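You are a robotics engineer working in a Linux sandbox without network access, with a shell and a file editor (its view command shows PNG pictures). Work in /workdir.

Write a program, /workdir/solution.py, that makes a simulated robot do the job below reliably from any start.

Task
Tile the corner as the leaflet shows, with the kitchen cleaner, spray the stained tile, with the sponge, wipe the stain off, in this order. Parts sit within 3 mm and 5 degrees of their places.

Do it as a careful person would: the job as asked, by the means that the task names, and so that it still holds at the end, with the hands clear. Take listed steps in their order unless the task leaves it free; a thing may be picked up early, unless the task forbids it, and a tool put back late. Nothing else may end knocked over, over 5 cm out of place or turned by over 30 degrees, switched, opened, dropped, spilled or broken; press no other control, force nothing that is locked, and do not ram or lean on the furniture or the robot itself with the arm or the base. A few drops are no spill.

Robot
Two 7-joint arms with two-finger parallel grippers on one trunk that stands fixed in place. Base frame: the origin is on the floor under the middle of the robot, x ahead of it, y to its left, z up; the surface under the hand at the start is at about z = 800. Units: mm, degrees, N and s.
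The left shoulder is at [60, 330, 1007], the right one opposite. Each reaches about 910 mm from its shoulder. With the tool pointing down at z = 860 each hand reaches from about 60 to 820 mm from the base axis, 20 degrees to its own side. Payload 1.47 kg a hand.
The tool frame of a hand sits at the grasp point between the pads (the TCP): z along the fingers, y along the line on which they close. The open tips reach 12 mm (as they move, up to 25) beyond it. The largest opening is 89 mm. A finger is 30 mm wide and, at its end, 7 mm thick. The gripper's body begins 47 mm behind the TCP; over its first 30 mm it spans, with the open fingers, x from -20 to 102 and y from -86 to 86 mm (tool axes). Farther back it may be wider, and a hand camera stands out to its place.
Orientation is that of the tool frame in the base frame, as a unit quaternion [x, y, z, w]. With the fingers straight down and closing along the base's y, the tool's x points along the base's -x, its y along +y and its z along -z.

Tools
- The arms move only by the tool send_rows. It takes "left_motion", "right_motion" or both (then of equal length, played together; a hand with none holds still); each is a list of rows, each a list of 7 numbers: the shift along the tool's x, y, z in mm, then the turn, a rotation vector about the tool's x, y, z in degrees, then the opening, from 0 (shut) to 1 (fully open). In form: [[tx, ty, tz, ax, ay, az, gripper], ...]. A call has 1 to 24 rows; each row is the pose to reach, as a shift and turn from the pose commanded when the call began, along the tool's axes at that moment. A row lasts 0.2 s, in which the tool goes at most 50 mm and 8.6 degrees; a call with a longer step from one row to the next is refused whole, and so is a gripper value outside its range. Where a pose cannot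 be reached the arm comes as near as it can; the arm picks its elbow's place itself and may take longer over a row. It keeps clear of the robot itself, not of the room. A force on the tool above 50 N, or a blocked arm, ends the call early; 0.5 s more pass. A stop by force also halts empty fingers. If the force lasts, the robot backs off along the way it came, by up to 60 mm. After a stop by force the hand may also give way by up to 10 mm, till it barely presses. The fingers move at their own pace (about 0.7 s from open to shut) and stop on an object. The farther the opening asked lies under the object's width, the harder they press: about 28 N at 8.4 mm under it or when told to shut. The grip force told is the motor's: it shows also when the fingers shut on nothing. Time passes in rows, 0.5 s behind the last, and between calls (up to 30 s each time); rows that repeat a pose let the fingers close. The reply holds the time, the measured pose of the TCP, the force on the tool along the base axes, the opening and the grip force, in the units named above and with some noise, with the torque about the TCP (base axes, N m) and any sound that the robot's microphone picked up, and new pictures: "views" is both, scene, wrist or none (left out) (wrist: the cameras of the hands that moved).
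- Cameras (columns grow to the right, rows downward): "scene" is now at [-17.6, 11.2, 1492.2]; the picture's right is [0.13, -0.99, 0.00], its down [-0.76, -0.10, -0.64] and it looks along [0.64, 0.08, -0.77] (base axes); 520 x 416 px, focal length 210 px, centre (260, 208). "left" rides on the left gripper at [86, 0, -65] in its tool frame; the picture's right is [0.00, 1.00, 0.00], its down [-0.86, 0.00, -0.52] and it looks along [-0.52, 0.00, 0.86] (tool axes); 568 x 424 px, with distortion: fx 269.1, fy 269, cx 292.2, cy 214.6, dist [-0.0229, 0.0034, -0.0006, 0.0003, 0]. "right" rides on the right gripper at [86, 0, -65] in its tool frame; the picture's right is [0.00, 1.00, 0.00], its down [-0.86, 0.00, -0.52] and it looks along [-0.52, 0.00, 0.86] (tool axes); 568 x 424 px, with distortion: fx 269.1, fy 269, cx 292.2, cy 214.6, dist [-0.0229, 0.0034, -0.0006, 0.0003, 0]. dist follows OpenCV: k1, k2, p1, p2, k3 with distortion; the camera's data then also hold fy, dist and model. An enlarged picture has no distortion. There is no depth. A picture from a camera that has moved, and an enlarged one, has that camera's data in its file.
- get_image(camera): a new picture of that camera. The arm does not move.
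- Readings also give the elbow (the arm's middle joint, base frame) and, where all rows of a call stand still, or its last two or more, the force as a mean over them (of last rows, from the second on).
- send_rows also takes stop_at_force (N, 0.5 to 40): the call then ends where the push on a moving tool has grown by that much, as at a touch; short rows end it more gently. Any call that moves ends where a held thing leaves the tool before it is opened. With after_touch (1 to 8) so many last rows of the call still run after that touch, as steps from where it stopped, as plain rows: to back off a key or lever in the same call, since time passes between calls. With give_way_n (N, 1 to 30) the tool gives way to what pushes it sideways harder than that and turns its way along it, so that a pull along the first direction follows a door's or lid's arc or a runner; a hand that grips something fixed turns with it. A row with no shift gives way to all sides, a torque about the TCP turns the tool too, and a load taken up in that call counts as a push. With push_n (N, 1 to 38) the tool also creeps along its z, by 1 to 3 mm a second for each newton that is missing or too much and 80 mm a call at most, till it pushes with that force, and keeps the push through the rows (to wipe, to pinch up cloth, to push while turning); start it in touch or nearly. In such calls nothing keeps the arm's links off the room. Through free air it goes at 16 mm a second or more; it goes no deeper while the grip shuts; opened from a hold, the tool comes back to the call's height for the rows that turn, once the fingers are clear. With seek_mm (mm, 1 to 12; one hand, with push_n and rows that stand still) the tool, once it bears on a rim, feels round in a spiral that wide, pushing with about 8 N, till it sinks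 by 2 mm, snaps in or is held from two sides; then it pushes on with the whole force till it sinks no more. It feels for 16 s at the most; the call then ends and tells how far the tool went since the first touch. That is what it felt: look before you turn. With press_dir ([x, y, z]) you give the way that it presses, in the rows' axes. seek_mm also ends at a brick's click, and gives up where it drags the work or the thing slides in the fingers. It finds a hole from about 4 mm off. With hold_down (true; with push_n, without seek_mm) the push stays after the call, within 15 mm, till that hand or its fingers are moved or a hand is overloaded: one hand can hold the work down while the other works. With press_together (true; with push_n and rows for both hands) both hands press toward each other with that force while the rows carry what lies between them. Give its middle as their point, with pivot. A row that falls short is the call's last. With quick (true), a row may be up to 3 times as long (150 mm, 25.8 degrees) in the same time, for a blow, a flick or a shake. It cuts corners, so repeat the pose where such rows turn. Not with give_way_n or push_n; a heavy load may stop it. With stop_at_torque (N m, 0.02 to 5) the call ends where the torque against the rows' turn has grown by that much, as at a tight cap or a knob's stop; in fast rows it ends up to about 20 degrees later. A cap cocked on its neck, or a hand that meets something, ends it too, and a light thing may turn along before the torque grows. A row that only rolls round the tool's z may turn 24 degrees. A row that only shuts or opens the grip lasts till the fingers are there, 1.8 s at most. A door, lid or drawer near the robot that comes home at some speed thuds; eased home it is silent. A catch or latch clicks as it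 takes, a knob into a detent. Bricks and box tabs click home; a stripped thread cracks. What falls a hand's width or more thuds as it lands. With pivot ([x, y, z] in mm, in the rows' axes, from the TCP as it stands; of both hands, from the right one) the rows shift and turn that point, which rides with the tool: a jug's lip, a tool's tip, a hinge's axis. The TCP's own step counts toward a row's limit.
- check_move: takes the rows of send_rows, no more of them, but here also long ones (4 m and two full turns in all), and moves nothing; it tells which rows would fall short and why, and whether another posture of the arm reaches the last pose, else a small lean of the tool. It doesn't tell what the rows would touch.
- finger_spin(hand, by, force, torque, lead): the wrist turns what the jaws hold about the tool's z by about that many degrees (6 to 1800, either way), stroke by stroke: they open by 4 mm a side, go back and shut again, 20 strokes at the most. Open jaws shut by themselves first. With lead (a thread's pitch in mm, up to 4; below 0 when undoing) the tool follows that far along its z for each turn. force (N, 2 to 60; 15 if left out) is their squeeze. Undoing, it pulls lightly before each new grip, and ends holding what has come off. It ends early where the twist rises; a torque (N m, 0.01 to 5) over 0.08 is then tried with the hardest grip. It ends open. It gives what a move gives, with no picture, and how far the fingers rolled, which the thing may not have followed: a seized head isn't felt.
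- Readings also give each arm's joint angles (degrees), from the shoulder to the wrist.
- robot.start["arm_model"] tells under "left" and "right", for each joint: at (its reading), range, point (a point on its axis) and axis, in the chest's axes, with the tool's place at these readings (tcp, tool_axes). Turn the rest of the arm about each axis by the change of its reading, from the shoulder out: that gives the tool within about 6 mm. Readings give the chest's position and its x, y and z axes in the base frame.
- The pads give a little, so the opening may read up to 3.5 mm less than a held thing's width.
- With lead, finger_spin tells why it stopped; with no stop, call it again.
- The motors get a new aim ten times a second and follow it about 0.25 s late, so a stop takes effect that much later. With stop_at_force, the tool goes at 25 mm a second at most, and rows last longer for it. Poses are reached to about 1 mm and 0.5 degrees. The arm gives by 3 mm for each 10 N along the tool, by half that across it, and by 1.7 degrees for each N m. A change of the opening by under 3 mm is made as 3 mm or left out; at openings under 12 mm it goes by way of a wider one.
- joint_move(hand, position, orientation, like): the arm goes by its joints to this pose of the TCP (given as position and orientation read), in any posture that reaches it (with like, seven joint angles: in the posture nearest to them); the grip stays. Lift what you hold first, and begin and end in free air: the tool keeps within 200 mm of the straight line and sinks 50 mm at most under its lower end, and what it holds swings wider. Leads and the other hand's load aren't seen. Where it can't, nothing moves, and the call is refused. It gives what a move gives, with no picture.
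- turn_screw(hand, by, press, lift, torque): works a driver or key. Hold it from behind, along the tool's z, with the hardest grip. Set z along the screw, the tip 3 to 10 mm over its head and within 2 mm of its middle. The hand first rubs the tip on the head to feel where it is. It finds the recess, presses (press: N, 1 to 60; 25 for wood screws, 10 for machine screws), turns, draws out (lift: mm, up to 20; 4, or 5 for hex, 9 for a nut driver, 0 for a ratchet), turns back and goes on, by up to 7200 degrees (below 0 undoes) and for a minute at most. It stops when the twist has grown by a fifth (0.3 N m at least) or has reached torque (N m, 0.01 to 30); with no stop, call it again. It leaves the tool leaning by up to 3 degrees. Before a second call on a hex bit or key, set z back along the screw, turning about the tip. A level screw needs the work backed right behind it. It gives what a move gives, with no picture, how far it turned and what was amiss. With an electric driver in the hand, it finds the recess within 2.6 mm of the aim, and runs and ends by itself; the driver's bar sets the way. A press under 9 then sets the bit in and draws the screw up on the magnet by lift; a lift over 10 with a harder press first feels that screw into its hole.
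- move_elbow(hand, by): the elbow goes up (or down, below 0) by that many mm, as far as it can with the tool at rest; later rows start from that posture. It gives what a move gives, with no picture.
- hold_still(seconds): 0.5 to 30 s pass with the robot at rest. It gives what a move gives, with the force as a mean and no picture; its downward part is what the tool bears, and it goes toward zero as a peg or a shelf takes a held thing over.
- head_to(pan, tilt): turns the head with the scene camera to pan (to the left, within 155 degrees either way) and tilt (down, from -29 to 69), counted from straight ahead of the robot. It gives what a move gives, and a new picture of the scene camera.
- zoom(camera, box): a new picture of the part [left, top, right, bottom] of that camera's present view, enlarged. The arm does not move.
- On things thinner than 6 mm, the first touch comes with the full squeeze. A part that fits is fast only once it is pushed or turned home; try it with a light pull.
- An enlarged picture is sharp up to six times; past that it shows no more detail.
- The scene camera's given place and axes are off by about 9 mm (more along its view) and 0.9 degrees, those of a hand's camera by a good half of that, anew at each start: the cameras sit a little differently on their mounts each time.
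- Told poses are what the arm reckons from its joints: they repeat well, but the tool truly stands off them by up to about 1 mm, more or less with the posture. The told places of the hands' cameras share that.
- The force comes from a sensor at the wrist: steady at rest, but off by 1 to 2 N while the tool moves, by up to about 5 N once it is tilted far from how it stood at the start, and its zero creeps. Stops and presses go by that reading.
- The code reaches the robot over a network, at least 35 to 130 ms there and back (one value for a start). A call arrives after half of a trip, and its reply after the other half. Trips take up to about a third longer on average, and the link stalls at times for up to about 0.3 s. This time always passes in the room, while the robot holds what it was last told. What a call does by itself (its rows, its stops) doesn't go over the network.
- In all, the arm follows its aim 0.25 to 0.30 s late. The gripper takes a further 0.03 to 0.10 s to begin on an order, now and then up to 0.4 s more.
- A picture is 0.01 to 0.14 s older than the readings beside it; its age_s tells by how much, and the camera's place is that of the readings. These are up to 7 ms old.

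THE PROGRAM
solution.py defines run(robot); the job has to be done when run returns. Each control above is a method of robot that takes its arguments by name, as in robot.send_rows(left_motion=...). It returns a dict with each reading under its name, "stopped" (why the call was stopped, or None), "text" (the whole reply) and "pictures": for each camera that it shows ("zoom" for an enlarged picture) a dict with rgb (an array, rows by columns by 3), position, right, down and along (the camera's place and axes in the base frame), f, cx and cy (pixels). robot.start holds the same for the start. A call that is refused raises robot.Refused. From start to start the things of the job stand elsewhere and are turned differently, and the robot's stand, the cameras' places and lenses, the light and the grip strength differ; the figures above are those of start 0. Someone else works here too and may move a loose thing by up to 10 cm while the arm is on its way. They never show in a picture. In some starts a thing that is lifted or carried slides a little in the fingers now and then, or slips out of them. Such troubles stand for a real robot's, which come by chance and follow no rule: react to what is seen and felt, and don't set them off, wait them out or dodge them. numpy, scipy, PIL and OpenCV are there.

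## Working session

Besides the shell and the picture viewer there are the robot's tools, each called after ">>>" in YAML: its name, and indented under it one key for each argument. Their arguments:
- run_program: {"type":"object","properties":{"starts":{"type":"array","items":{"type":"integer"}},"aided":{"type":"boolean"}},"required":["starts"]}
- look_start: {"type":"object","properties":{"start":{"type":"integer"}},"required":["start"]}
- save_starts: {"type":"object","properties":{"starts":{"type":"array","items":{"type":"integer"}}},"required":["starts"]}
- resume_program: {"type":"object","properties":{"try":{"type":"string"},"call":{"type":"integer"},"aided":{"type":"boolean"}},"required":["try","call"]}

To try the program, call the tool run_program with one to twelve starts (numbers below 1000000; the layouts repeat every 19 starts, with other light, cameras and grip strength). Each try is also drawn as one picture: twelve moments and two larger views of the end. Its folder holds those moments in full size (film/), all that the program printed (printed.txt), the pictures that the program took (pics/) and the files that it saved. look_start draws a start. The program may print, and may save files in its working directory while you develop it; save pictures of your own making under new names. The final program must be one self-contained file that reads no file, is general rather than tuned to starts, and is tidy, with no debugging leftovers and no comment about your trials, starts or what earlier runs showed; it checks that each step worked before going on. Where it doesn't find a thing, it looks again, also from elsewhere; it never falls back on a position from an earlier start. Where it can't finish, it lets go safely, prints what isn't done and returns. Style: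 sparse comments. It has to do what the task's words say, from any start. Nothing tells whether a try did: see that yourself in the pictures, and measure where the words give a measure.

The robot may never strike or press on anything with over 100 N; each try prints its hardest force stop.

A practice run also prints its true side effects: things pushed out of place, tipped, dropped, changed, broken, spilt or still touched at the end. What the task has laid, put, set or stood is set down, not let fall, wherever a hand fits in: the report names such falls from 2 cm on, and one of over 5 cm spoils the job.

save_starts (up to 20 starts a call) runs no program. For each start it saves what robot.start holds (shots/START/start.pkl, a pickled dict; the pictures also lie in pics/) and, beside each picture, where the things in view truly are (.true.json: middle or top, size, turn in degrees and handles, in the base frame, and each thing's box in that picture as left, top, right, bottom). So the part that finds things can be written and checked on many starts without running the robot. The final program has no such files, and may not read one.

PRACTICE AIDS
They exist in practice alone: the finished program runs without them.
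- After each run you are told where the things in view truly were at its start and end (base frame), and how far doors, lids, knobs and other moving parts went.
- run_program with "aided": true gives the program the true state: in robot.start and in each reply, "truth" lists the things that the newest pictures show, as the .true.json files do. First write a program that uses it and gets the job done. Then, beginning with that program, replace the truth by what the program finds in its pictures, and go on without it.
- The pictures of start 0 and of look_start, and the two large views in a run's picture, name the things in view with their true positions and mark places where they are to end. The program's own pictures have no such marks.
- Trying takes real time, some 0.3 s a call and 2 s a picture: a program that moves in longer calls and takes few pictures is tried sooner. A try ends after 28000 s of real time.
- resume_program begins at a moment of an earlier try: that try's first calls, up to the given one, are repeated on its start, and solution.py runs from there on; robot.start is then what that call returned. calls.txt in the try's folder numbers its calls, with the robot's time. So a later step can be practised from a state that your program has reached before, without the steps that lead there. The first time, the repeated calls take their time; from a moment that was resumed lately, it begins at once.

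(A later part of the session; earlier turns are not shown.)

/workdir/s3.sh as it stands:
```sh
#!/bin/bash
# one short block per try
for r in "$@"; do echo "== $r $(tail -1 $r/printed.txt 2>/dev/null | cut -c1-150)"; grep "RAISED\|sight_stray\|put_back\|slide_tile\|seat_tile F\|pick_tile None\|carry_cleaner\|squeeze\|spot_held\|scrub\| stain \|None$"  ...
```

>>> run_program:
  starts: [200,204,209,211,217,225,226,227]
  aided: false

```text
start 200: the program ran to its end; ended at 1022 s after 511 calls; force stops 0; side effects: none; picture: runs/079_start200/film.png
truly, at the start (base frame, mm): white floor tile middle [285.0, 285.0, 824.0], turned 0.0 degrees; white floor tile middle [258.0, 155.0, 824.0], turned -90.0 degrees; white floor tile middle [258.0, -139.0, 824.0], turned -90.0 degrees; white floor tile middle [258.0, -286.0, 824.0], turned -90.0 degrees; grey floor tile middle [432.0, 265.0, 824.0], turned 0.0 degrees; grey floor tile middle [432.0, 335.0, 824.0], turned 0.0 degrees; grey floor tile middle [258.0, 8.0, 824.0], turned -90.0 degrees; skirting tile middle [479.0, -286.0, 863.0], turned -90.0 degrees; stained tile middle [335.0, -286.0, 863.0], turned -90.0 degrees; skirting tile middle [383.0, -286.0, 863.0], turned -90.0 degrees; skirting tile middle [431.0, -286.0, 863.0], turned -90.0 degrees; kitchen cleaner middle [841.0, -432.0, 935.0], turned 151.0 degrees; sponge middle [655.0, -316.0, 816.0]; corner panel middle [406.0, 10.0, 873.0], turned -90.0 degrees; tiling board middle [355.0, -10.0, 816.0], turned -90.0 degrees; blue nozzle middle [728.0, 23.0, 1068.0], turned to 0.0 degrees (shut 0.0, open 90.0)
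truly, at the end (base frame, mm): white floor tile middle [400.0, 161.0, 840.0], turned 180.0 degrees; white floor tile middle [401.0, 103.0, 840.0], turned -180.0 degrees; white floor tile middle [400.0, -129.0, 840.0], turned 0.0 degrees; white floor tile middle [400.0, -71.0, 840.0], turned 0.0 degrees; grey floor tile middle [439.0, 16.0, 840.0], turned -90.0 degrees; grey floor tile middle [401.0, 16.0, 840.0], turned -90.0 degrees; grey floor tile middle [362.0, 16.0, 840.0], turned -90.0 degrees; skirting tile middle [400.0, -165.0, 873.0], turned 180.0 degrees; stained tile middle [465.0, 16.0, 873.0], turned -90.0 degrees; skirting tile middle [465.0, 131.0, 873.0], turned -90.0 degrees; skirting tile middle [465.0, -100.0, 873.0], turned -90.0 degrees; kitchen cleaner middle [841.0, -430.0, 935.0], turned 150.0 degrees; sponge middle [654.0, -314.0, 816.0]; tiling leaflet middle [414.0, -627.0, 933.0], turned -111.0 degrees
truly, parts that move: blue nozzle turns from 0 (shut) to 90 (open) degrees: 0 at the start, 0 to 0 on the way, 0 at the end; blue trigger turns from 0 (shut) to 30 (open) degrees: -0 at the start, -0 to -0 on the way, -0 at the end; left double base unit door turns from 0 (shut) to 108 (open) degrees: 0 at the start, 0 to 0 on the way, 0 at the end; kitchen cleaner trigger turns from 0 (shut) to 20 (open) degrees: -0 at the start, -0 to 20 on the way, -0 at the end; soap dispenser pump slides from 0 (shut) to 13 (open) mm: -0 at the start, -0 to -0 on the way, -0 at the end

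start 204: the program ran to its end; ended at 1075 s after 546 calls; force stops 0; side effects: none; picture: runs/079_start204/film.png
truly, at the start (base frame, mm): white floor tile middle [285.0, 385.0, 824.0], turned 0.0 degrees; white floor tile middle [258.0, 255.0, 824.0], turned -90.0 degrees; white floor tile middle [258.0, -39.0, 824.0], turned -90.0 degrees; white floor tile middle [258.0, -186.0, 824.0], turned -90.0 degrees; grey floor tile middle [432.0, 365.0, 824.0], turned 0.0 degrees; grey floor tile middle [432.0, 435.0, 824.0], turned 0.0 degrees; grey floor tile middle [258.0, 108.0, 824.0], turned -90.0 degrees; skirting tile middle [479.0, -186.0, 863.0], turned -90.0 degrees; stained tile middle [335.0, -186.0, 863.0], turned -90.0 degrees; skirting tile middle [383.0, -186.0, 863.0], turned -90.0 degrees; skirting tile middle [431.0, -186.0, 863.0], turned -90.0 degrees; kitchen cleaner middle [819.0, -347.0, 935.0], turned 4.0 degrees; sponge middle [728.0, -227.0, 816.0]; corner panel middle [406.0, 110.0, 873.0], turned -90.0 degrees; tiling leaflet middle [419.0, -525.0, 933.0], turned -110.0 degrees; blue nozzle middle [728.0, 123.0, 1068.0], turned to 0.0 degrees (shut 0.0, open 90.0)
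truly, at the end (base frame, mm): white floor tile middle [401.0, 260.0, 840.0], turned 180.0 degrees; white floor tile middle [400.0, 203.0, 840.0], turned 180.0 degrees; white floor tile middle [401.0, -29.0, 840.0], turned 0.0 degrees; white floor tile middle [400.0, 29.0, 840.0], turned 0.0 degrees; grey floor tile middle [439.0, 116.0, 840.0], turned -90.0 degrees; grey floor tile middle [401.0, 116.0, 840.0], turned -90.0 degrees; grey floor tile middle [362.0, 116.0, 840.0], turned -90.0 degrees; skirting tile middle [400.0, -65.0, 873.0], turned 180.0 degrees; stained tile middle [465.0, 116.0, 873.0], turned -90.0 degrees; skirting tile middle [465.0, 232.0, 873.0], turned -90.0 degrees; skirting tile middle [465.0, 0.0, 873.0], turned -90.0 degrees; kitchen cleaner middle [821.0, -347.0, 935.0], turned 3.0 degrees; sponge middle [728.0, -228.0, 816.0]; tiling leaflet middle [419.0, -525.0, 933.0], turned -110.0 degrees
truly, parts that move: blue nozzle turns from 0 (shut) to 90 (open) degrees: 0 at the start, 0 to 0 on the way, 0 at the end; blue trigger turns from 0 (shut) to 30 (open) degrees: -0 at the start, -0 to -0 on the way, -0 at the end; kitchen cleaner trigger turns from 0 (shut) to 20 (open) degrees: -0 at the start, -0 to 20 on the way, -0 at the end; soap dispenser pump slides from 0 (shut) to 13 (open) mm: -0 at the start, -0 to -0 on the way, -0 at the end

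start 209: the program ran to its end; ended at 1224 s after 628 calls; force stops 0; side effects: none; picture: runs/079_start209/film.png
truly, at the start (base frame, mm): white floor tile middle [285.0, 435.0, 824.0], turned 0.0 degrees; white floor tile middle [258.0, 305.0, 824.0], turned -90.0 degrees; white floor tile middle [258.0, 11.0, 824.0], turned -90.0 degrees; white floor tile middle [258.0, -136.0, 824.0], turned -90.0 degrees; grey floor tile middle [432.0, 415.0, 824.0], turned 0.0 degrees; grey floor tile middle [432.0, 485.0, 824.0], turned 0.0 degrees; grey floor tile middle [258.0, 158.0, 824.0], turned -90.0 degrees; skirting tile middle [479.0, -136.0, 863.0], turned -90.0 degrees; stained tile middle [335.0, -136.0, 863.0], turned -90.0 degrees; skirting tile middle [383.0, -136.0, 863.0], turned -90.0 degrees; skirting tile middle [431.0, -136.0, 863.0], turned -90.0 degrees; kitchen cleaner middle [779.0, -246.0, 935.0], turned -78.0 degrees; sponge middle [586.0, -158.0, 816.0]; corner panel middle [406.0, 160.0, 873.0], turned -90.0 degrees; tiling board middle [355.0, 140.0, 816.0], turned -90.0 degrees; blue nozzle middle [728.0, 173.0, 1068.0], turned to 0.0 degrees (shut 0.0, open 90.0)
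truly, at the end (base frame, mm): white floor tile middle [401.0, 311.0, 840.0], turned 180.0 degrees; white floor tile middle [401.0, 253.0, 840.0], turned 180.0 degrees; white floor tile middle [400.0, 21.0, 840.0], turned 0.0 degrees; white floor tile middle [400.0, 79.0, 840.0], turned 0.0 degrees; grey floor tile middle [440.0, 166.0, 840.0], turned -90.0 degrees; grey floor tile middle [401.0, 166.0, 840.0], turned -90.0 degrees; grey floor tile middle [362.0, 166.0, 840.0], turned -90.0 degrees; skirting tile middle [401.0, -15.0, 873.0], turned 180.0 degrees; stained tile middle [465.0, 166.0, 873.0], turned -90.0 degrees; skirting tile middle [465.0, 282.0, 873.0], turned -90.0 degrees; skirting tile middle [465.0, 50.0, 873.0], turned -90.0 degrees; kitchen cleaner middle [781.0, -245.0, 935.0], turned -78.0 degrees; sponge middle [585.0, -159.0, 816.0]; tiling leaflet middle [419.0, -475.0, 933.0], turned -110.0 degrees
truly, parts that move: blue nozzle turns from 0 (shut) to 90 (open) degrees: 0 at the start, 0 to 0 on the way, 0 at the end; blue trigger turns from 0 (shut) to 30 (open) degrees: -0 at the start, -0 to -0 on the way, -0 at the end; left double base unit door turns from 0 (shut) to 108 (open) degrees: 0 at the start, 0 to 0 on the way, 0 at the end; kitchen cleaner trigger turns from 0 (shut) to 20 (open) degrees: -0 at the start, -0 to 20 on the way, -0 at the end; soap dispenser pump slides from 0 (shut) to 13 (open) mm: -0 at the start, -0 to -0 on the way, -0 at the end

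start 211: the program ran to its end; ended at 1021 s after 499 calls; force stops 0; side effects: none; picture: runs/079_start211/film.png
truly, at the start (base frame, mm): white floor tile middle [385.0, 335.0, 824.0], turned 0.0 degrees; white floor tile middle [358.0, 205.0, 824.0], turned -90.0 degrees; white floor tile middle [358.0, -89.0, 824.0], turned -90.0 degrees; white floor tile middle [358.0, -236.0, 824.0], turned -90.0 degrees; grey floor tile middle [532.0, 315.0, 824.0], turned 0.0 degrees; grey floor tile middle [532.0, 385.0, 824.0], turned 0.0 degrees; grey floor tile middle [358.0, 58.0, 824.0], turned -90.0 degrees; skirting tile middle [579.0, -236.0, 863.0], turned -90.0 degrees; stained tile middle [435.0, -236.0, 863.0], turned -90.0 degrees; skirting tile middle [483.0, -236.0, 863.0], turned -90.0 degrees; skirting tile middle [531.0, -236.0, 863.0], turned -90.0 degrees; kitchen cleaner middle [886.0, -303.0, 935.0], turned 90.0 degrees; sponge middle [757.0, -279.0, 816.0]; corner panel middle [506.0, 60.0, 873.0], turned -90.0 degrees; tiling board middle [455.0, 40.0, 816.0], turned -90.0 degrees
truly, at the end (base frame, mm): white floor tile middle [501.0, 211.0, 840.0], turned -180.0 degrees; white floor tile middle [500.0, 153.0, 840.0], turned 180.0 degrees; white floor tile middle [501.0, -79.0, 840.0], turned 0.0 degrees; white floor tile middle [500.0, -21.0, 840.0], turned 0.0 degrees; grey floor tile middle [540.0, 66.0, 840.0], turned -90.0 degrees; grey floor tile middle [501.0, 66.0, 840.0], turned -90.0 degrees; grey floor tile middle [462.0, 66.0, 840.0], turned -90.0 degrees; skirting tile middle [500.0, -115.0, 873.0], turned 180.0 degrees; stained tile middle [565.0, 66.0, 873.0], turned -90.0 degrees; skirting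 tile middle [565.0, 182.0, 873.0], turned -90.0 degrees; skirting tile middle [565.0, -50.0, 873.0], turned -90.0 degrees; kitchen cleaner middle [887.0, -301.0, 935.0], turned 91.0 degrees; sponge middle [756.0, -278.0, 816.0]; tiling leaflet middle [516.0, -576.0, 933.0], turned -111.0 degrees
truly, parts that move: blue nozzle turns from 0 (shut) to 90 (open) degrees: 0 at the start, 0 to 0 on the way, 0 at the end; left double base unit door turns from 0 (shut) to 108 (open) degrees: 0 at the start, 0 to 0 on the way, 0 at the end; blue trigger turns from 0 (shut) to 30 (open) degrees: -0 at the start, -0 to -0 on the way, -0 at the end; kitchen cleaner trigger turns from 0 (shut) to 20 (open) degrees: -0 at the start, -0 to 20 on the way, -0 at the end; soap dispenser pump slides from 0 (shut) to 13 (open) mm: -0 at the start, -0 to -0 on the way, -0 at the end

start 217: the program ran to its end; ended at 1071 s after 542 calls; force stops 0; side effects: none; picture: runs/079_start217/film.png
truly, at the start (base frame, mm): white floor tile middle [335.0, 285.0, 824.0], turned 0.0 degrees; white floor tile middle [308.0, 155.0, 824.0], turned -90.0 degrees; white floor tile middle [308.0, -139.0, 824.0], turned -90.0 degrees; white floor tile middle [308.0, -286.0, 824.0], turned -90.0 degrees; grey floor tile middle [482.0, 265.0, 824.0], turned 0.0 degrees; grey floor tile middle [482.0, 335.0, 824.0], turned 0.0 degrees; grey floor tile middle [308.0, 8.0, 824.0], turned -90.0 degrees; skirting tile middle [529.0, -286.0, 863.0], turned -90.0 degrees; stained tile middle [385.0, -286.0, 863.0], turned -90.0 degrees; skirting tile middle [433.0, -286.0, 863.0], turned -90.0 degrees; skirting tile middle [481.0, -286.0, 863.0], turned -90.0 degrees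; kitchen cleaner middle [838.0, -420.0, 935.0], turned -74.0 degrees; sponge middle [725.0, -333.0, 816.0]; corner panel middle [456.0, 10.0, 873.0], turned -90.0 degrees; blue nozzle middle [778.0, 23.0, 1068.0], turned to 0.0 degrees (shut 0.0, open 90.0); spray head middle [771.0, -28.0, 945.0], turned -97.0 degrees
truly, at the end (base frame, mm): white floor tile middle [450.0, 161.0, 840.0], turned 180.0 degrees; white floor tile middle [450.0, 103.0, 840.0], turned 180.0 degrees; white floor tile middle [450.0, -128.0, 840.0], turned 0.0 degrees; white floor tile middle [451.0, -71.0, 840.0], turned 0.0 degrees; grey floor tile middle [490.0, 16.0, 840.0], turned -90.0 degrees; grey floor tile middle [451.0, 16.0, 840.0], turned -90.0 degrees; grey floor tile middle [412.0, 16.0, 840.0], turned -90.0 degrees; skirting tile middle [451.0, -165.0, 873.0], turned 180.0 degrees; stained tile middle [515.0, 16.0, 873.0], turned -90.0 degrees; skirting tile middle [515.0, 132.0, 873.0], turned -90.0 degrees; skirting tile middle [515.0, -100.0, 873.0], turned -90.0 degrees; kitchen cleaner middle [840.0, -421.0, 935.0], turned -75.0 degrees; sponge middle [727.0, -332.0, 816.0]; tiling leaflet middle [469.0, -625.0, 933.0], turned -110.0 degrees
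truly, parts that move: blue nozzle turns from 0 (shut) to 90 (open) degrees: 0 at the start, 0 to 0 on the way, 0 at the end; blue trigger turns from 0 (shut) to 30 (open) degrees: -0 at the start, -0 to -0 on the way, -0 at the end; kitchen cleaner trigger turns from 0 (shut) to 20 (open) degrees: -0 at the start, -0 to 20 on the way, -0 at the end; soap dispenser pump slides from 0 (shut) to 13 (open) mm: -0 at the start, -0 to -0 on the way, -0 at the end

start 225: the program ran to its end; ended at 6553 s after 3358 calls; force stops 0; side effects: none; picture: runs/079_start225/film.png
truly, at the start (base frame, mm): white floor tile middle [385.0, 385.0, 824.0], turned 0.0 degrees; white floor tile middle [358.0, 255.0, 824.0], turned -90.0 degrees; white floor tile middle [358.0, -39.0, 824.0], turned -90.0 degrees; white floor tile middle [358.0, -186.0, 824.0], turned -90.0 degrees; grey floor tile middle [532.0, 365.0, 824.0], turned 0.0 degrees; grey floor tile middle [532.0, 435.0, 824.0], turned 0.0 degrees; grey floor tile middle [358.0, 108.0, 824.0], turned -90.0 degrees; skirting tile middle [579.0, -186.0, 863.0], turned -90.0 degrees; stained tile middle [435.0, -186.0, 863.0], turned -90.0 degrees; skirting tile middle [483.0, -186.0, 863.0], turned -90.0 degrees; skirting tile middle [531.0, -186.0, 863.0], turned -90.0 degrees; kitchen cleaner middle [858.0, -205.0, 935.0], turned 120.0 degrees; sponge middle [687.0, -197.0, 816.0]; corner panel middle [506.0, 110.0, 873.0], turned -90.0 degrees; tiling board middle [455.0, 90.0, 816.0], turned -90.0 degrees
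truly, at the end (base frame, mm): white floor tile middle [502.0, 262.0, 840.0], turned 180.0 degrees; white floor tile middle [503.0, 204.0, 840.0], turned 180.0 degrees; white floor tile middle [502.0, -28.0, 840.0], turned 0.0 degrees; white floor tile middle [502.0, 30.0, 840.0], turned 0.0 degrees; grey floor tile middle [541.0, 118.0, 840.0], turned -90.0 degrees; grey floor tile middle [502.0, 117.0, 840.0], turned -90.0 degrees; grey floor tile middle [464.0, 117.0, 840.0], turned -90.0 degrees; skirting tile middle [503.0, -63.0, 873.0], turned 180.0 degrees; stained tile middle [567.0, 117.0, 873.0], turned -90.0 degrees; skirting tile middle [567.0, 233.0, 873.0], turned -90.0 degrees; skirting tile middle [567.0, 1.0, 873.0], turned -90.0 degrees; kitchen cleaner middle [858.0, -203.0, 935.0], turned 116.0 degrees; sponge middle [689.0, -197.0, 816.0]; tiling leaflet middle [519.0, -526.0, 933.0], turned -110.0 degrees
truly, parts that move: blue trigger turns from 0 (shut) to 30 (open) degrees: -0 at the start, -0 to -0 on the way, -0 at the end; left double base unit door turns from 0 (shut) to 108 (open) degrees: 0 at the start, 0 to 0 on the way, 0 at the end; top drawer slides from 0 (shut) to 475 (open) mm: 0 at the start, 0 to 0 on the way, 0 at the end; second drawer slides from 0 (shut) to 475 (open) mm: 0 at the start, 0 to 0 on the way, 0 at the end; kitchen cleaner trigger turns from 0 (shut) to 20 (open) degrees: -0 at the start, -0 to 20 on the way, -0 at the end; soap dispenser pump slides from 0 (shut) to 13 (open) mm: -0 at the start, -0 to -0 on the way, -0 at the end

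start 226: the program ran to its end; ended at 1037 s after 520 calls; force stops 0; side effects: none; picture: runs/079_start226/film.png
truly, at the start (base frame, mm): white floor tile middle [335.0, 235.0, 824.0], turned 0.0 degrees; white floor tile middle [308.0, 105.0, 824.0], turned -90.0 degrees; white floor tile middle [308.0, -189.0, 824.0], turned -90.0 degrees; white floor tile middle [308.0, -336.0, 824.0], turned -90.0 degrees; grey floor tile middle [482.0, 215.0, 824.0], turned 0.0 degrees; grey floor tile middle [482.0, 285.0, 824.0], turned 0.0 degrees; grey floor tile middle [308.0, -42.0, 824.0], turned -90.0 degrees; skirting tile middle [529.0, -336.0, 863.0], turned -90.0 degrees; stained tile middle [385.0, -336.0, 863.0], turned -90.0 degrees; skirting tile middle [433.0, -336.0, 863.0], turned -90.0 degrees; skirting tile middle [481.0, -336.0, 863.0], turned -90.0 degrees; kitchen cleaner middle [801.0, -349.0, 935.0], turned 86.0 degrees; sponge middle [620.0, -346.0, 816.0]; corner panel middle [456.0, -40.0, 873.0], turned -90.0 degrees; tiling board middle [405.0, -60.0, 816.0], turned -90.0 degrees; blue trigger middle [778.0, -26.0, 1032.0], turned to -0.0 degrees (shut 0.0, open 30.0)
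truly, at the end (base frame, mm): white floor tile middle [451.0, 112.0, 840.0], turned 180.0 degrees; white floor tile middle [450.0, 53.0, 840.0], turned 180.0 degrees; white floor tile middle [450.0, -179.0, 840.0], turned 0.0 degrees; white floor tile middle [450.0, -121.0, 840.0], turned 0.0 degrees; grey floor tile middle [490.0, -34.0, 840.0], turned -90.0 degrees; grey floor tile middle [451.0, -34.0, 840.0], turned -90.0 degrees; grey floor tile middle [412.0, -34.0, 840.0], turned -90.0 degrees; skirting tile middle [450.0, -214.0, 873.0], turned 180.0 degrees; stained tile middle [515.0, -34.0, 873.0], turned -90.0 degrees; skirting tile middle [515.0, 83.0, 873.0], turned -90.0 degrees; skirting tile middle [515.0, -150.0, 873.0], turned -90.0 degrees; kitchen cleaner middle [799.0, -353.0, 935.0], turned 85.0 degrees; sponge middle [619.0, -347.0, 816.0]; tiling leaflet middle [470.0, -675.0, 933.0], turned -110.0 degrees
truly, parts that move: blue trigger turns from 0 (shut) to 30 (open) degrees: -0 at the start, -0 to -0 on the way, -0 at the end; left double base unit door turns from 0 (shut) to 108 (open) degrees: 0 at the start, 0 to 0 on the way, 0 at the end; top drawer slides from 0 (shut) to 475 (open) mm: 0 at the start, 0 to 0 on the way, 0 at the end; second drawer slides from 0 (shut) to 475 (open) mm: 0 at the start, 0 to 0 on the way, 0 at the end; kitchen cleaner trigger turns from 0 (shut) to 20 (open) degrees: -0 at the start, -0 to 20 on the way, -0 at the end; soap dispenser pump slides from 0 (shut) to 13 (open) mm: -0 at the start, -0 to -0 on the way, -0 at the end

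start 227: the program ran to its end; ended at 1116 s after 563 calls; force stops 0; side effects: none; picture: runs/079_start227/film.png
truly, at the start (base frame, mm): white floor tile middle [335.0, 235.0, 824.0], turned 0.0 degrees; white floor tile middle [308.0, 105.0, 824.0], turned -90.0 degrees; white floor tile middle [308.0, -189.0, 824.0], turned -90.0 degrees; white floor tile middle [308.0, -336.0, 824.0], turned -90.0 degrees; grey floor tile middle [482.0, 215.0, 824.0], turned 0.0 degrees; grey floor tile middle [482.0, 285.0, 824.0], turned 0.0 degrees; grey floor tile middle [308.0, -42.0, 824.0], turned -90.0 degrees; skirting tile middle [529.0, -336.0, 863.0], turned -90.0 degrees; stained tile middle [385.0, -336.0, 863.0], turned -90.0 degrees; skirting tile middle [433.0, -336.0, 863.0], turned -90.0 degrees; skirting tile middle [481.0, -336.0, 863.0], turned -90.0 degrees; kitchen cleaner middle [819.0, -416.0, 935.0], turned -82.0 degrees; sponge middle [664.0, -371.0, 816.0]; corner panel middle [456.0, -40.0, 873.0], turned -90.0 degrees; tiling board middle [405.0, -60.0, 816.0], turned -90.0 degrees; tiling leaflet middle [469.0, -675.0, 933.0], turned -110.0 degrees
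truly, at the end (base frame, mm): white floor tile middle [451.0, 111.0, 840.0], turned 180.0 degrees; white floor tile middle [450.0, 52.0, 840.0], turned 180.0 degrees; white floor tile middle [450.0, -179.0, 840.0], turned 0.0 degrees; white floor tile middle [450.0, -121.0, 840.0], turned 0.0 degrees; grey floor tile middle [489.0, -34.0, 840.0], turned -90.0 degrees; grey floor tile middle [451.0, -34.0, 840.0], turned -90.0 degrees; grey floor tile middle [412.0, -34.0, 840.0], turned -90.0 degrees; skirting tile middle [451.0, -215.0, 873.0], turned 180.0 degrees; stained tile middle [515.0, -34.0, 873.0], turned -90.0 degrees; skirting tile middle [515.0, 81.0, 873.0], turned -90.0 degrees; skirting tile middle [515.0, -150.0, 873.0], turned -90.0 degrees; kitchen cleaner middle [821.0, -417.0, 935.0], turned -82.0 degrees; sponge middle [662.0, -372.0, 816.0]; tiling leaflet middle [469.0, -675.0, 933.0], turned -110.0 degrees
truly, parts that move: blue nozzle turns from 0 (shut) to 90 (open) degrees: 0 at the start, 0 to 0 on the way, 0 at the end; blue trigger turns from 0 (shut) to 30 (open) degrees: -0 at the start, -0 to -0 on the way, -0 at the end; kitchen cleaner trigger turns from 0 (shut) to 20 (open) degrees: -0 at the start, -0 to 20 on the way, -0 at the end; soap dispenser pump slides from 0 (shut) to 13 (open) mm: -0 at the start, -0 to -0 on the way, -0 at the end
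```

```bash
cd /workdir; W=420 ./s3.sh runs/079_start{200,204,209,211,217,226,227}; W=900 ./s3.sh runs/079_start225; grep -c . runs/079_start225/dbg.txt; grep -v "loose_tiles\|swing" runs/079_start225/dbg.txt | sed 's/  */ /g;s/ for \[.*//;s/q\[.*//' | awk '/slide_tile/&&!n{n=NR} {a[NR]=$0} END{for(i=n-8;i<n+14;i++) printf "%s;",a[i]}' | cut -c1-900
```

```text
== runs/079_start200 
 lay_tile RAISED Slipped('the right hand lost what it held') [-142 -33 66]; S [-141 -13 -12] y93 r-2 p-1 None #30; s240; s0; s1; s4; C 0 -30->25; H [0 -0 1] -0.8; sq4; C 0 25->-30; scrub; s5;

== runs/079_start204 
 s210; s0; s0; s0; C 180 -177->-45; C 0 -44->25; H [2 0 -6] 0.3; H [1 0 -0] -0.1; sq4; C 0 25->-47; C 180 -47->-177; scrub; s0;

== runs/079_start209 
 slide_tile [-0 148 124] by [-0 -10 0 ]; slide_tile [6 147 121] by [-1 -9 0 ]; slide_tile [-34 23 121] by [7 -6 0 ]; s198; s0; s0; s0; C -95 102->117; C 0 115->25; H [-0 0 0] -0.6; sq4; C 0 26->119; C -95 119->102; scrub; s0;

== runs/079_start211 
 s195; s0; s0; s0; C 95 -90->25; H [-0 -0 -5] 0.0; sq4; C 95 28->-90; scrub; s0;

== runs/079_start217 
 s196; s0; s0; s0; C -95 106->109; C 0 106->25; H [-1 -0 2] -1.1; sq4; C 0 25->111; C -95 111->106; scrub; s0;

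== runs/079_start226 
 slide_tile [-4 142 119] by [1 9 0 ]; s230; s0; s0; s0; C 95 -95->25; H [1 -0 1] -0.2; sq4; C 95 26->-95; scrub; s0;

== runs/079_start227 
 lay_tile RAISED Slipped('the left hand lost what it held') [-11 184 70]; S [-15 214 1 ] y89 r-3 p-15 None #27; put_back None; s216; s0; s0; s0; C -95 98->109; C 0 109->25; H [0 0 -0] 0.2; sq4; C 0 26->111; C -95 111->98; scrub; s0;

== runs/079_start225 
 lay_tile RAISED Slipped('the right hand lost what it held') [-41 -24 68]; S [-86 -17 -12] y90 r-27 p-1 None #30; put_back [-0 -0 -0]; S [-87 -17 -13] y90 r-27 p-0 None #33; put_back [-0 -0 -0]; S [-87 -18 -12] y90 r-27 p0 None #35; put_back [0 -0 0]; S [-87 -17 -12] y90 r-28 p-1 None #37; slide_tile [-75 -18 106] by [14 -0 0 ]; S [-88 -17 -14 ] y90 r-24 p-0 None #39; put_back [0 0 0]; S [-88 -17 -13] y90 r-25 p-0 None #41; put_back [0 -0 0]; S [-88 -17 -14] y90 r-24 p-0 None #43; put_back [0 -0 0]; S [-88 -17 -14] y90 r-25 p0 None #45; slide_tile [-91 21 104] by [-0 40 0 ]; S [-88 -16 -13] y90 r-25 p-0 None #47; put_back [-0 0 -0]; S [-88 -16 -14] y90 r-24 p-0 None #49; put_back [-0 0 -0]; S [-88 -16 -13] y90 r-25 p-0 None #51; put_back [0 0 0]; S [-88 -16 -14] y90 r-24 p-0 None #53; slide_tile [-76 -16 105] by [15 0 0 ]; S [-88 -15 -13] y90 r-25 p-0 None #55; put_back [-0 0 -0]; S [-88

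785
 sight_stray [-87.1 -17.9 -13.6] y90 r-27 p-0 None #33; stray_holds 3; feel True -10.2 put_back [-0.9 -0. -0.4] ; sight_stray [-87.1 -18. -12.7] y90 r-27 p0 None #35; stray_holds 3; feel True -8.9 put_back [ 0.9 -0. 0.4] ; sight_stray [-87.3 -17.8 -12.6] y90 r-28 p-1 None #37; stray_holds 3; slide_tile [-75.7 -18.3 106.2] by [14.9 -0. 0. ]; sight_stray [-88.5 -17.7 -14. ] y90 r-24 p-0 None #39; stray_holds 3; feel True -10.9 put_back [0.9 0. 0.3] ; sight_stray [-88.4 -17.5 -13.5] y90 r-25 p-0 None #41; stray_holds 3; feel True -10.2 put_back [ 0.9 -0. 0.3] ; sight_stray [-88.5 -17.8 -14.3] y90 r-24 p-0 None #43; stray_holds 3; feel True -11.5 put_back [ 0.9 -0. 0.3] ; sight_stray [-88.8 -17.7 -14.2] y90 r-25 p0 None #45; stray_holds 3; slide_tile [-91.1 21.5 104.3] by [-0.1 40. 0. ]; sight_stray [-88.6 -16.2 -13.7] y90 r-25 p-0 None #47;
```

```bash
cd /workdir && ls && wc -l src/*.py && cat mk.sh && cat src/m_floor.py
```

```text
__pycache__
c10.npy
cal.pkl
dv.py
ed.py
ex.py
ex_all.py
ex_bottle0.py
ex_bottle1.py
ex_drop.py
ex_floor.py
ex_floor2.py
ex_gather.py
ex_sk.py
ex_skirt.py
ex_slow.py
ex_sv.py
fk.py
geo.py
geo2.py
ikfit.py
kin.py
lay.py
lib0.py
lib1.py
lib2.py
mk.sh
mont.py
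off.py
pics
runs
s3.sh
sd.sh
shots
sm.sh
sm2.sh
solution.py
src
src_bak_060
src_bak_074
src_bak_076
src_old
start0
t.py
t_col.py
t_fl.py
t_hd.py
t_ms.py
t_re.py
t_sp.py
t_stray.py
v
   72 src/a_base.py
  232 src/b_arm.py
   88 src/c_eye.py
  116 src/d_panel.py
   98 src/dbg.py
   97 src/e_faces.py
  129 src/f_things.py
  295 src/m_floor.py
  132 src/n_skirting.py
  220 src/p_cleaner.py
   83 src/q_sponge.py
   32 src/z_run.py
 1594 total
#!/bin/bash
# experiment build: all parts + debug hooks + ex.py;  "final" builds the clean file
if [ "$1" = final ]; then cat src/[a-z]_*.py > solution.py; else cat src/[a-z]_*.py src/dbg.py ex.py > solution.py; fi
python3 -m py_compile solution.py && wc -l solution.py
WHITE, GREY = (113, 55), (113, 35.7)
TILE, SUPPLY, DEPTH = 10, -6, 9.5
BOARD = vec(*[(x, y, 0) for x in (-135, 20) for y in (0, 140, -140, 290)], (-135, -290, 0))


@dataclass(eq=False)
class Cell:
    """A floor cell. Its tile is fed, tipped by `roll`, into the corner that lies toward `along` and `across`."""
    hand: str
    size: tuple
    middle: np.ndarray
    along: np.ndarray
    across: np.ndarray
    heading: float
    roll: float

    def tipped(self, pitch):
        return leaning(self.along, pitch) @ leaning(self.across, self.roll) @ tool(self.heading)

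    def misses(self, p, F):
        """From the two ends of a tile with this top and these axes to where they belong."""
        half = F[:, 0] * np.sign(F[:, 0] @ self.along) * 45
        return vec(*[(self.middle + s * (self.along * 45 - half) - p) * (1, 1, 0) for s in (1, -1)])

    def holds(self, p, F, margin):
        return np.linalg.norm(self.misses(p, F), axis=1).max() < margin and p[2] < TILE + 7


CELLS = [Cell('right', WHITE, -Y * 145, X, Y, 180, 25), Cell('right', WHITE, -Y * 87, X, Y, 180, 8),
         Cell('left', WHITE, Y * 87, X, Y, -180, 7), Cell('left', WHITE, Y * 145, X, Y, -180, 8),
         Cell('left', GREY, X * PITCH / 3, -Y, -X, -90, 26), Cell('left', GREY, X * 0, -Y, -X, -90, 10),
         Cell('right', GREY, -X * PITCH / 3, Y, -X, 90, 10)]


def loose_tiles(view, size, centre, half, step):
    """Tiles of this size that lie level beside the panel, as (middle of the top, yaw), the clearest first."""
    found = sorted(((*item, kind) for kind in (WHITE, GREY)
                    for item in rectangles(view, kind, centre, half, range(0, 180, 6), glazed, step)), key=lambda item: -item[0])
    tiles = []
    for i, (score, p, yaw, kind) in enumerate(found):
        rival = any(np.linalg.norm(p - other[1]) < 30 for other in found[:i])
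        if kind == size and score > 0.45 and not rival and not on_panel(p):
            p, R, share = fit_face([view], size, p, rot(Z, yaw), (10, 0.1, 0.1, 30))
            if share.mean() > 0.6 and -25 < p[2] < 30:
                tiles.append((p, azimuth(R[:, 0])))
    return tiles


def tile_guesses(arm, size):
    """Where tiles of this size seem to lie: on the arm's own side, the nearest first, else anywhere."""
    across = []
    for x, y, heading in ((-45, 245, 90), (-90, 40, 110), (-50, 290, 30), (-90, -100, 90), (-120, 200, 150)):
        centre = vec(x, y * arm.sign, SUPPLY)
        view = arm.look_from(*gaze(centre, tool(-heading * arm.sign, 62), 340))
        for p, yaw in sorted(loose_tiles(view, size, centre, (170, 230), 2), key=lambda tile: tile[0][1] * arm.sign):
            if (p[1] - 65) * arm.sign > 0:
                yield p, yaw
            else:
                across.append((p, yaw))
    yield from across


def tile_hold(arm, p, yaw):
    """The hand's axes for a tile: the way round that suits the wrist, and leaning away from the rack."""
    middle = arm.bearing(p) - 65 * arm.sign
    return leaning(-X, 4 * (p[1] < SIDE - 50)) @ tool(middle + wrap(yaw - middle, 180))


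def sight_tile(arm, size, p, yaw):
    """Hovers over a supposed tile till it lies right under the hand; None if there is none."""
    for _ in range(4):
        if arm.spare(p + Z * 165, tile_hold(arm, p, yaw)) < 5:
            return None
        view = arm.look_from(p + Z * 112, tile_hold(arm, p, yaw), size[1] + 16)
        tiles = loose_tiles(view, size, p, (100, 100), 1.5)
        if not tiles:
            return None
        old, (p, yaw) = p, min(tiles, key=lambda tile: np.linalg.norm(tile[0] - p))
        if np.linalg.norm((p - old)[:2]) < 15:
            return view, p, yaw
    return None


def pick_tile(arm, size, guesses):
    """Takes a tile by its long sides; returns where the middle of its top is in the tool's axes, and where it lay."""
    arm.unwind()
    for guess in guesses:
        sighting = sight_tile(arm, size, *guess)
        if sighting is None:
            continue
        view, p, yaw = sighting
        R = tile_hold(arm, p, yaw)
        # The narrow tiles lie by the basin: held off their middle, they keep the camera clear of it.
        hold = vec(25 * (size == GREY), 0, tip(size[1]) - DEPTH)
        top = arm.probe(p - R[:, 0] * hold[0], R, beyond=7, wary=True)
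        if top is None or abs(top - p[2]) > 7:
            continue
        p, face, _ = fit_face([view], size, vec(*p[:2], top), rot(Z, yaw), (0.01, 0.1, 0.1, 30))
        R = tile_hold(arm, p, azimuth(face[:, 0]))
        arm.go(p - R @ (hold + Z * (DEPTH + 5)), R)
        arm.grip(size[1] + 7)
        if arm.feel(R[:, 2], DEPTH + 5, 0, force=7, step=3):
            hold[2] = (p - arm.p) @ R[:, 2]
        if hold[2] < tip(size[1]) - 4 and abs(arm.grip(0) - size[1]) < 3.5:
            return hold, (p, yaw)
        arm.grip(size[1] + 6)
        arm.shift(Z * 30)
    return None, None


def lay_tile(arm, cell, hold):
    """Dips a corner of the tile into its cell, feels for the two ribs there and lets it down."""
    (length, width), u, v = cell.size, cell.along, cell.across
    flat, R = tool(cell.heading), cell.tipped(6.5 if cell.roll < 15 else 9)
    corner = hold + flat.T @ (u * length / 2 + v * width / 2 - Z * TILE)
    p = cell.middle + u * (length / 2 - 3) + v * (width / 2 - 2 - 3.5 * np.tan(np.radians(cell.roll))) + Z * 1.5 - R @ corner
    clear = v * 60 * (cell.roll > 15)
    above = vec(*(p + clear)[:2], 70)
    arm.go(vec(*(arm.aim - arm.aim_R[:, 2] * 65)[:2], 70), step=10)
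    x, y = min(arm.aim[0], -20), arm.aim[1]
    lane = vec(x, y if u[1] and y > -100 else above[1], 70)
    arm.follow([(vec(x, y, 70), arm.aim_R), (lane, flat), (above, flat), (p + clear * 0.3 + Z * 24, R), (p + Z * 14, R)], step=25)
    arm.go(p + Z * 9, step=5)
    arm.feel(-Z, 10.5, 3, force=3)
    arm.shift(Z * 1.8)
    arm.feel(u, 3.5, force=3, step=0.6)
    arm.feel(v, 2.5, 4, force=3, step=0.6)
    arm.grip(width + 4)
    arm.shift(-arm.R[:, 2] * 25, step=10)


def slide_tile(arm, points, by):
    """Drags a tile by the first of these points on it that the hand gets at."""
    for point, heading in product(points, (90, 180)):
        p, R = point + Z * tip(0), tool(-heading * arm.sign)
        if hand_clear(p, R, 0) and hand_clear(p + by, R, 0):
            arm.hop(p + Z * 90, R, 0, 125)
            arm.drag(p, by, R)
            arm.shift(Z * 50)
            return


def seat_tile(arm, cell):
    """Feels whether the tile lies flat in its cell, and drags it off a rib that it rests on; False if it does not get there."""
    R, u, v = cell.tipped(5.5), cell.along, cell.across
    top, room = cell.middle + Z * TILE, abs(u) * 45 + abs(v) * (cell.size[1] / 2 - 14)
    for attempt in range(5):
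        if attempt or arm.aim[2] > 90:
            arm.hop(top - R[:, 2] * 120, R, 0, 125)
        heights = [arm.probe(top + d, R, 12, 6, wary=True) for d in (0, -u * 42, v * cell.size[1] * 0.33)]
        arm.shift(-R[:, 2] * 90, step=30)
        if None in heights or max(heights) > TILE + 8:
            return False
        middle, end, side = heights
        if max(heights) < TILE + 2.2 and np.ptp(heights) < 0.9:
            return True
        downhill = unit(u * (end - middle) / 0.37 + v * (middle - side) / 0.33 + rot(Z, 90 * attempt) @ (u + v) * 0.5)
        slide_tile(arm, [top + np.clip(-d * downhill, -room, room) for d in (45, 30, 15, 0)], downhill * 10)
    return False


def tile_glaze(colour):
    """Either kind is bluer or much lighter than the panel."""
    return glazed(colour) & ((colour[..., 1] < -0.02) | (colour[..., 0] > 0.25))


def lies_well(p, F):
    return not on_panel(p) and F[2, 2] > 0.99


def sight_stray(arm, size, near, empty):
    """The middle and axes of the top of a tile that is astray about that place, or of any loose one if `near` is None."""
    def laid(face):
        return any(cell.holds(*face, 5) for cell in CELLS if cell not in empty)

    for centre in BOARD if near is None else vec(*near[:2], RIB) + vec((0, 0, 0), (-80, 0, 0), (0, 100, 0), (0, -100, 0)):
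        arm.unwind()
        view = arm.look_from(*gaze(centre, tool(-90 * arm.sign, 65), 270))
        faces = [face for face in tilted_faces(view, size, centre, (110, 110), tile_glaze) if not laid(face)]
        for p, F in sorted(faces, key=lambda face: np.linalg.norm(face[0] - centre)):
            second = arm.look_from(*gaze(p, tool(arm.bearing(p) - 140 * arm.sign, 75), 230))
            p, F, share = fit_face([view, second], size, p, F, (10, 10, 10, 30))
            astray = near is None or not lies_well(p, F) or p[2] < SUPPLY - 5 or np.linalg.norm((p - near)[:2]) < 50
            if astray and share.min() > 0.4 and share.mean() > 0.65 and not laid((p, F)):
                return p, F
    return None


def stray_holds(arm, size, p, F, rests):
    """For several places along a stray tile, how the hand best takes it to an empty support, as (taking, putting, support)."""
    F = F @ rot(Z, 180 * (F[2, 0] < 0))
    roll, holds = np.degrees(np.arctan2(F[2, 1], F[2, 2])), []
    for along in (min(300 * F[2, 0], 25), 40, -40):
        choices = []
        for pitch, flip, (rest, yaw) in product((0, 20, -20, 35, -35), (0, 180), rests):
            R = F @ rot(X, -0.2 * roll) @ rot(Y, pitch) @ tool(flip)
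            q = p + F @ (along, 0, -TILE / 2) + R[:, 2] * (DEPTH - TILE / 2 - tip(size[1]))
            turn = tile_hold(arm, rest, yaw) @ tool(flip).T @ F.T
            poses = (q, R), (rest + turn @ (q - p), turn @ R)
            twist = abs(wrap(heading_of(R) - arm.bearing(q) + 20 * arm.sign))
            if abs(roll) < 52 and twist < 150 and all(hand_clear(*pose, size[1]) and arm.spare(*pose) > 30 for pose in poses):
                choices.append((abs(pitch) + twist / 10 + np.linalg.norm(rest - p) / 20, *poses, (rest, yaw)))
        holds += [choice[1:] for choice in sorted(choices, key=lambda choice: choice[0])[:1]]
    return holds


def put_back(arm, size, taking, putting):
    """Takes a stray tile to a support; if a finger is held up beside it, returns the way to the other finger instead."""
    q, R = taking
    arm.hop(q - R[:, 2] * 100, R, size[1] + 7)
    arm.go(q - R[:, 2] * 22, step=20)
    unloaded = arm.moment
    arm.feel(R[:, 2], 22, 0, force=6, step=2)
    shallow, freer = arm.p - q, R[:, 1] * np.sign((arm.moment - unloaded) @ R[:, 0])
    if np.linalg.norm(shallow) > 8 or abs(arm.grip(0) - size[1]) > 4:
        arm.grip(size[1] + 7)
        arm.shift(-R[:, 2] * 100, step=20)
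        return freer
    arm.follow([(arm.aim - R[:, 2] * 10 + Z * 8, R), (arm.aim - R[:, 2] * 60 + Z * 20, R)], step=10)
    arm.set_down(putting[0] + putting[1] @ R.T @ shallow, putting[1], height=125)
    return None


def shove_stray(arm, cell, p, F, freer, lengthwise):
    """Drags a stray tile toward its cell if it lies on the panel, else to where the fingers have more room."""
    if on_panel(p):
        misses = cell.misses(p, F)
        end = np.linalg.norm(misses, axis=1).argmax()
        way, by = F[:, 0] * np.sign(F[:, 0] @ cell.along) * (1 - 2 * end), misses[end]
        points = [p + way * d for d in (40, 25, 10, 0, -20) if d < 5 or np.linalg.norm(misses[0] - misses[1]) > 5]
        slide_tile(arm, points, unit(by) * min(np.linalg.norm(by) + 3, 40))
    else:
        aside = unit(p * (3, 1, 0)) * 25 if freer is None else freer * 16
        by = F[:, 0] * np.sign(F[:, 0] @ (-2, 1, 0)) * lengthwise if lengthwise else aside
        goal = (p + by).clip(BOARD.min(0) - 30, BOARD.max(0) + 40)
        slide_tile(arm, [p + F[:, 0] * d for d in (0, 25, -25, 45, -45)], (goal - p) * (1, 1, 0))


def recover_tile(arm, empty, near, rests, awkward):
    """Gets a stray tile into a cell, or to where it can be picked up; returns that cell, or else that place."""
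    size, freer, takes, shoves, seatings = empty[0].size, None, 0, 0, 0
    cells = [cell for cell in empty if cell.size == size and cell.hand == arm.side]
    for _ in range(24):
        stray = sight_stray(arm, size, near, empty)
        if stray is None:
            break
        near, F = stray
        if lies_well(near, F) and not awkward:
            return None, (near, azimuth(F[:, 0]))
        cell = min(cells, key=lambda cell: np.linalg.norm(cell.misses(near, F)))
        holds = stray_holds(arm, size, near, F, rests)
        try:
            arm.unwind()
            if cell.holds(near, F, 3.5) and seatings < 2:
                seatings += 1
                if seat_tile(arm, cell):
                    return cell, None
            elif takes < len(holds):
                taking, putting, rest = holds[takes]
                takes += 1
                freer = put_back(arm, size, taking, putting)
                if freer is None:
                    return None, rest
            else:
                shoves, takes = shoves + 1, 0
                shove_stray(arm, cell, near, F, freer, (-40, 0, 40, 0, 40, -40)[shoves % 6])
        except Trouble:
            near = arm.p if np.linalg.norm((arm.p - near)[:2]) > 90 else near
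            arm.withdraw()
    return None, None


def tile_floor(arm, empty, rests):
    """Lays a tile that is meant for the first empty cell; returns the cell in which it ends."""
    cell, guess = empty[0], None
    for _ in range(10):
        hold, near = None, guess and guess[0]
        try:
            hold, home = pick_tile(arm, cell.size, [guess] if guess else tile_guesses(arm, cell.size))
            if hold is not None:
                if cell.size == WHITE and abs(home[0][2] - SUPPLY) < 2:
                    rests.append(home)
                lay_tile(arm, cell, hold)
                if seat_tile(arm, cell):
                    return cell
                near = cell.middle
        except Trouble:
            near = arm.p
            arm.withdraw()
        filled, guess = recover_tile(arm, empty, near, rests, awkward=hold is None)
        if filled:
            return filled
    raise Trouble('a floor cell could not be filled')
```

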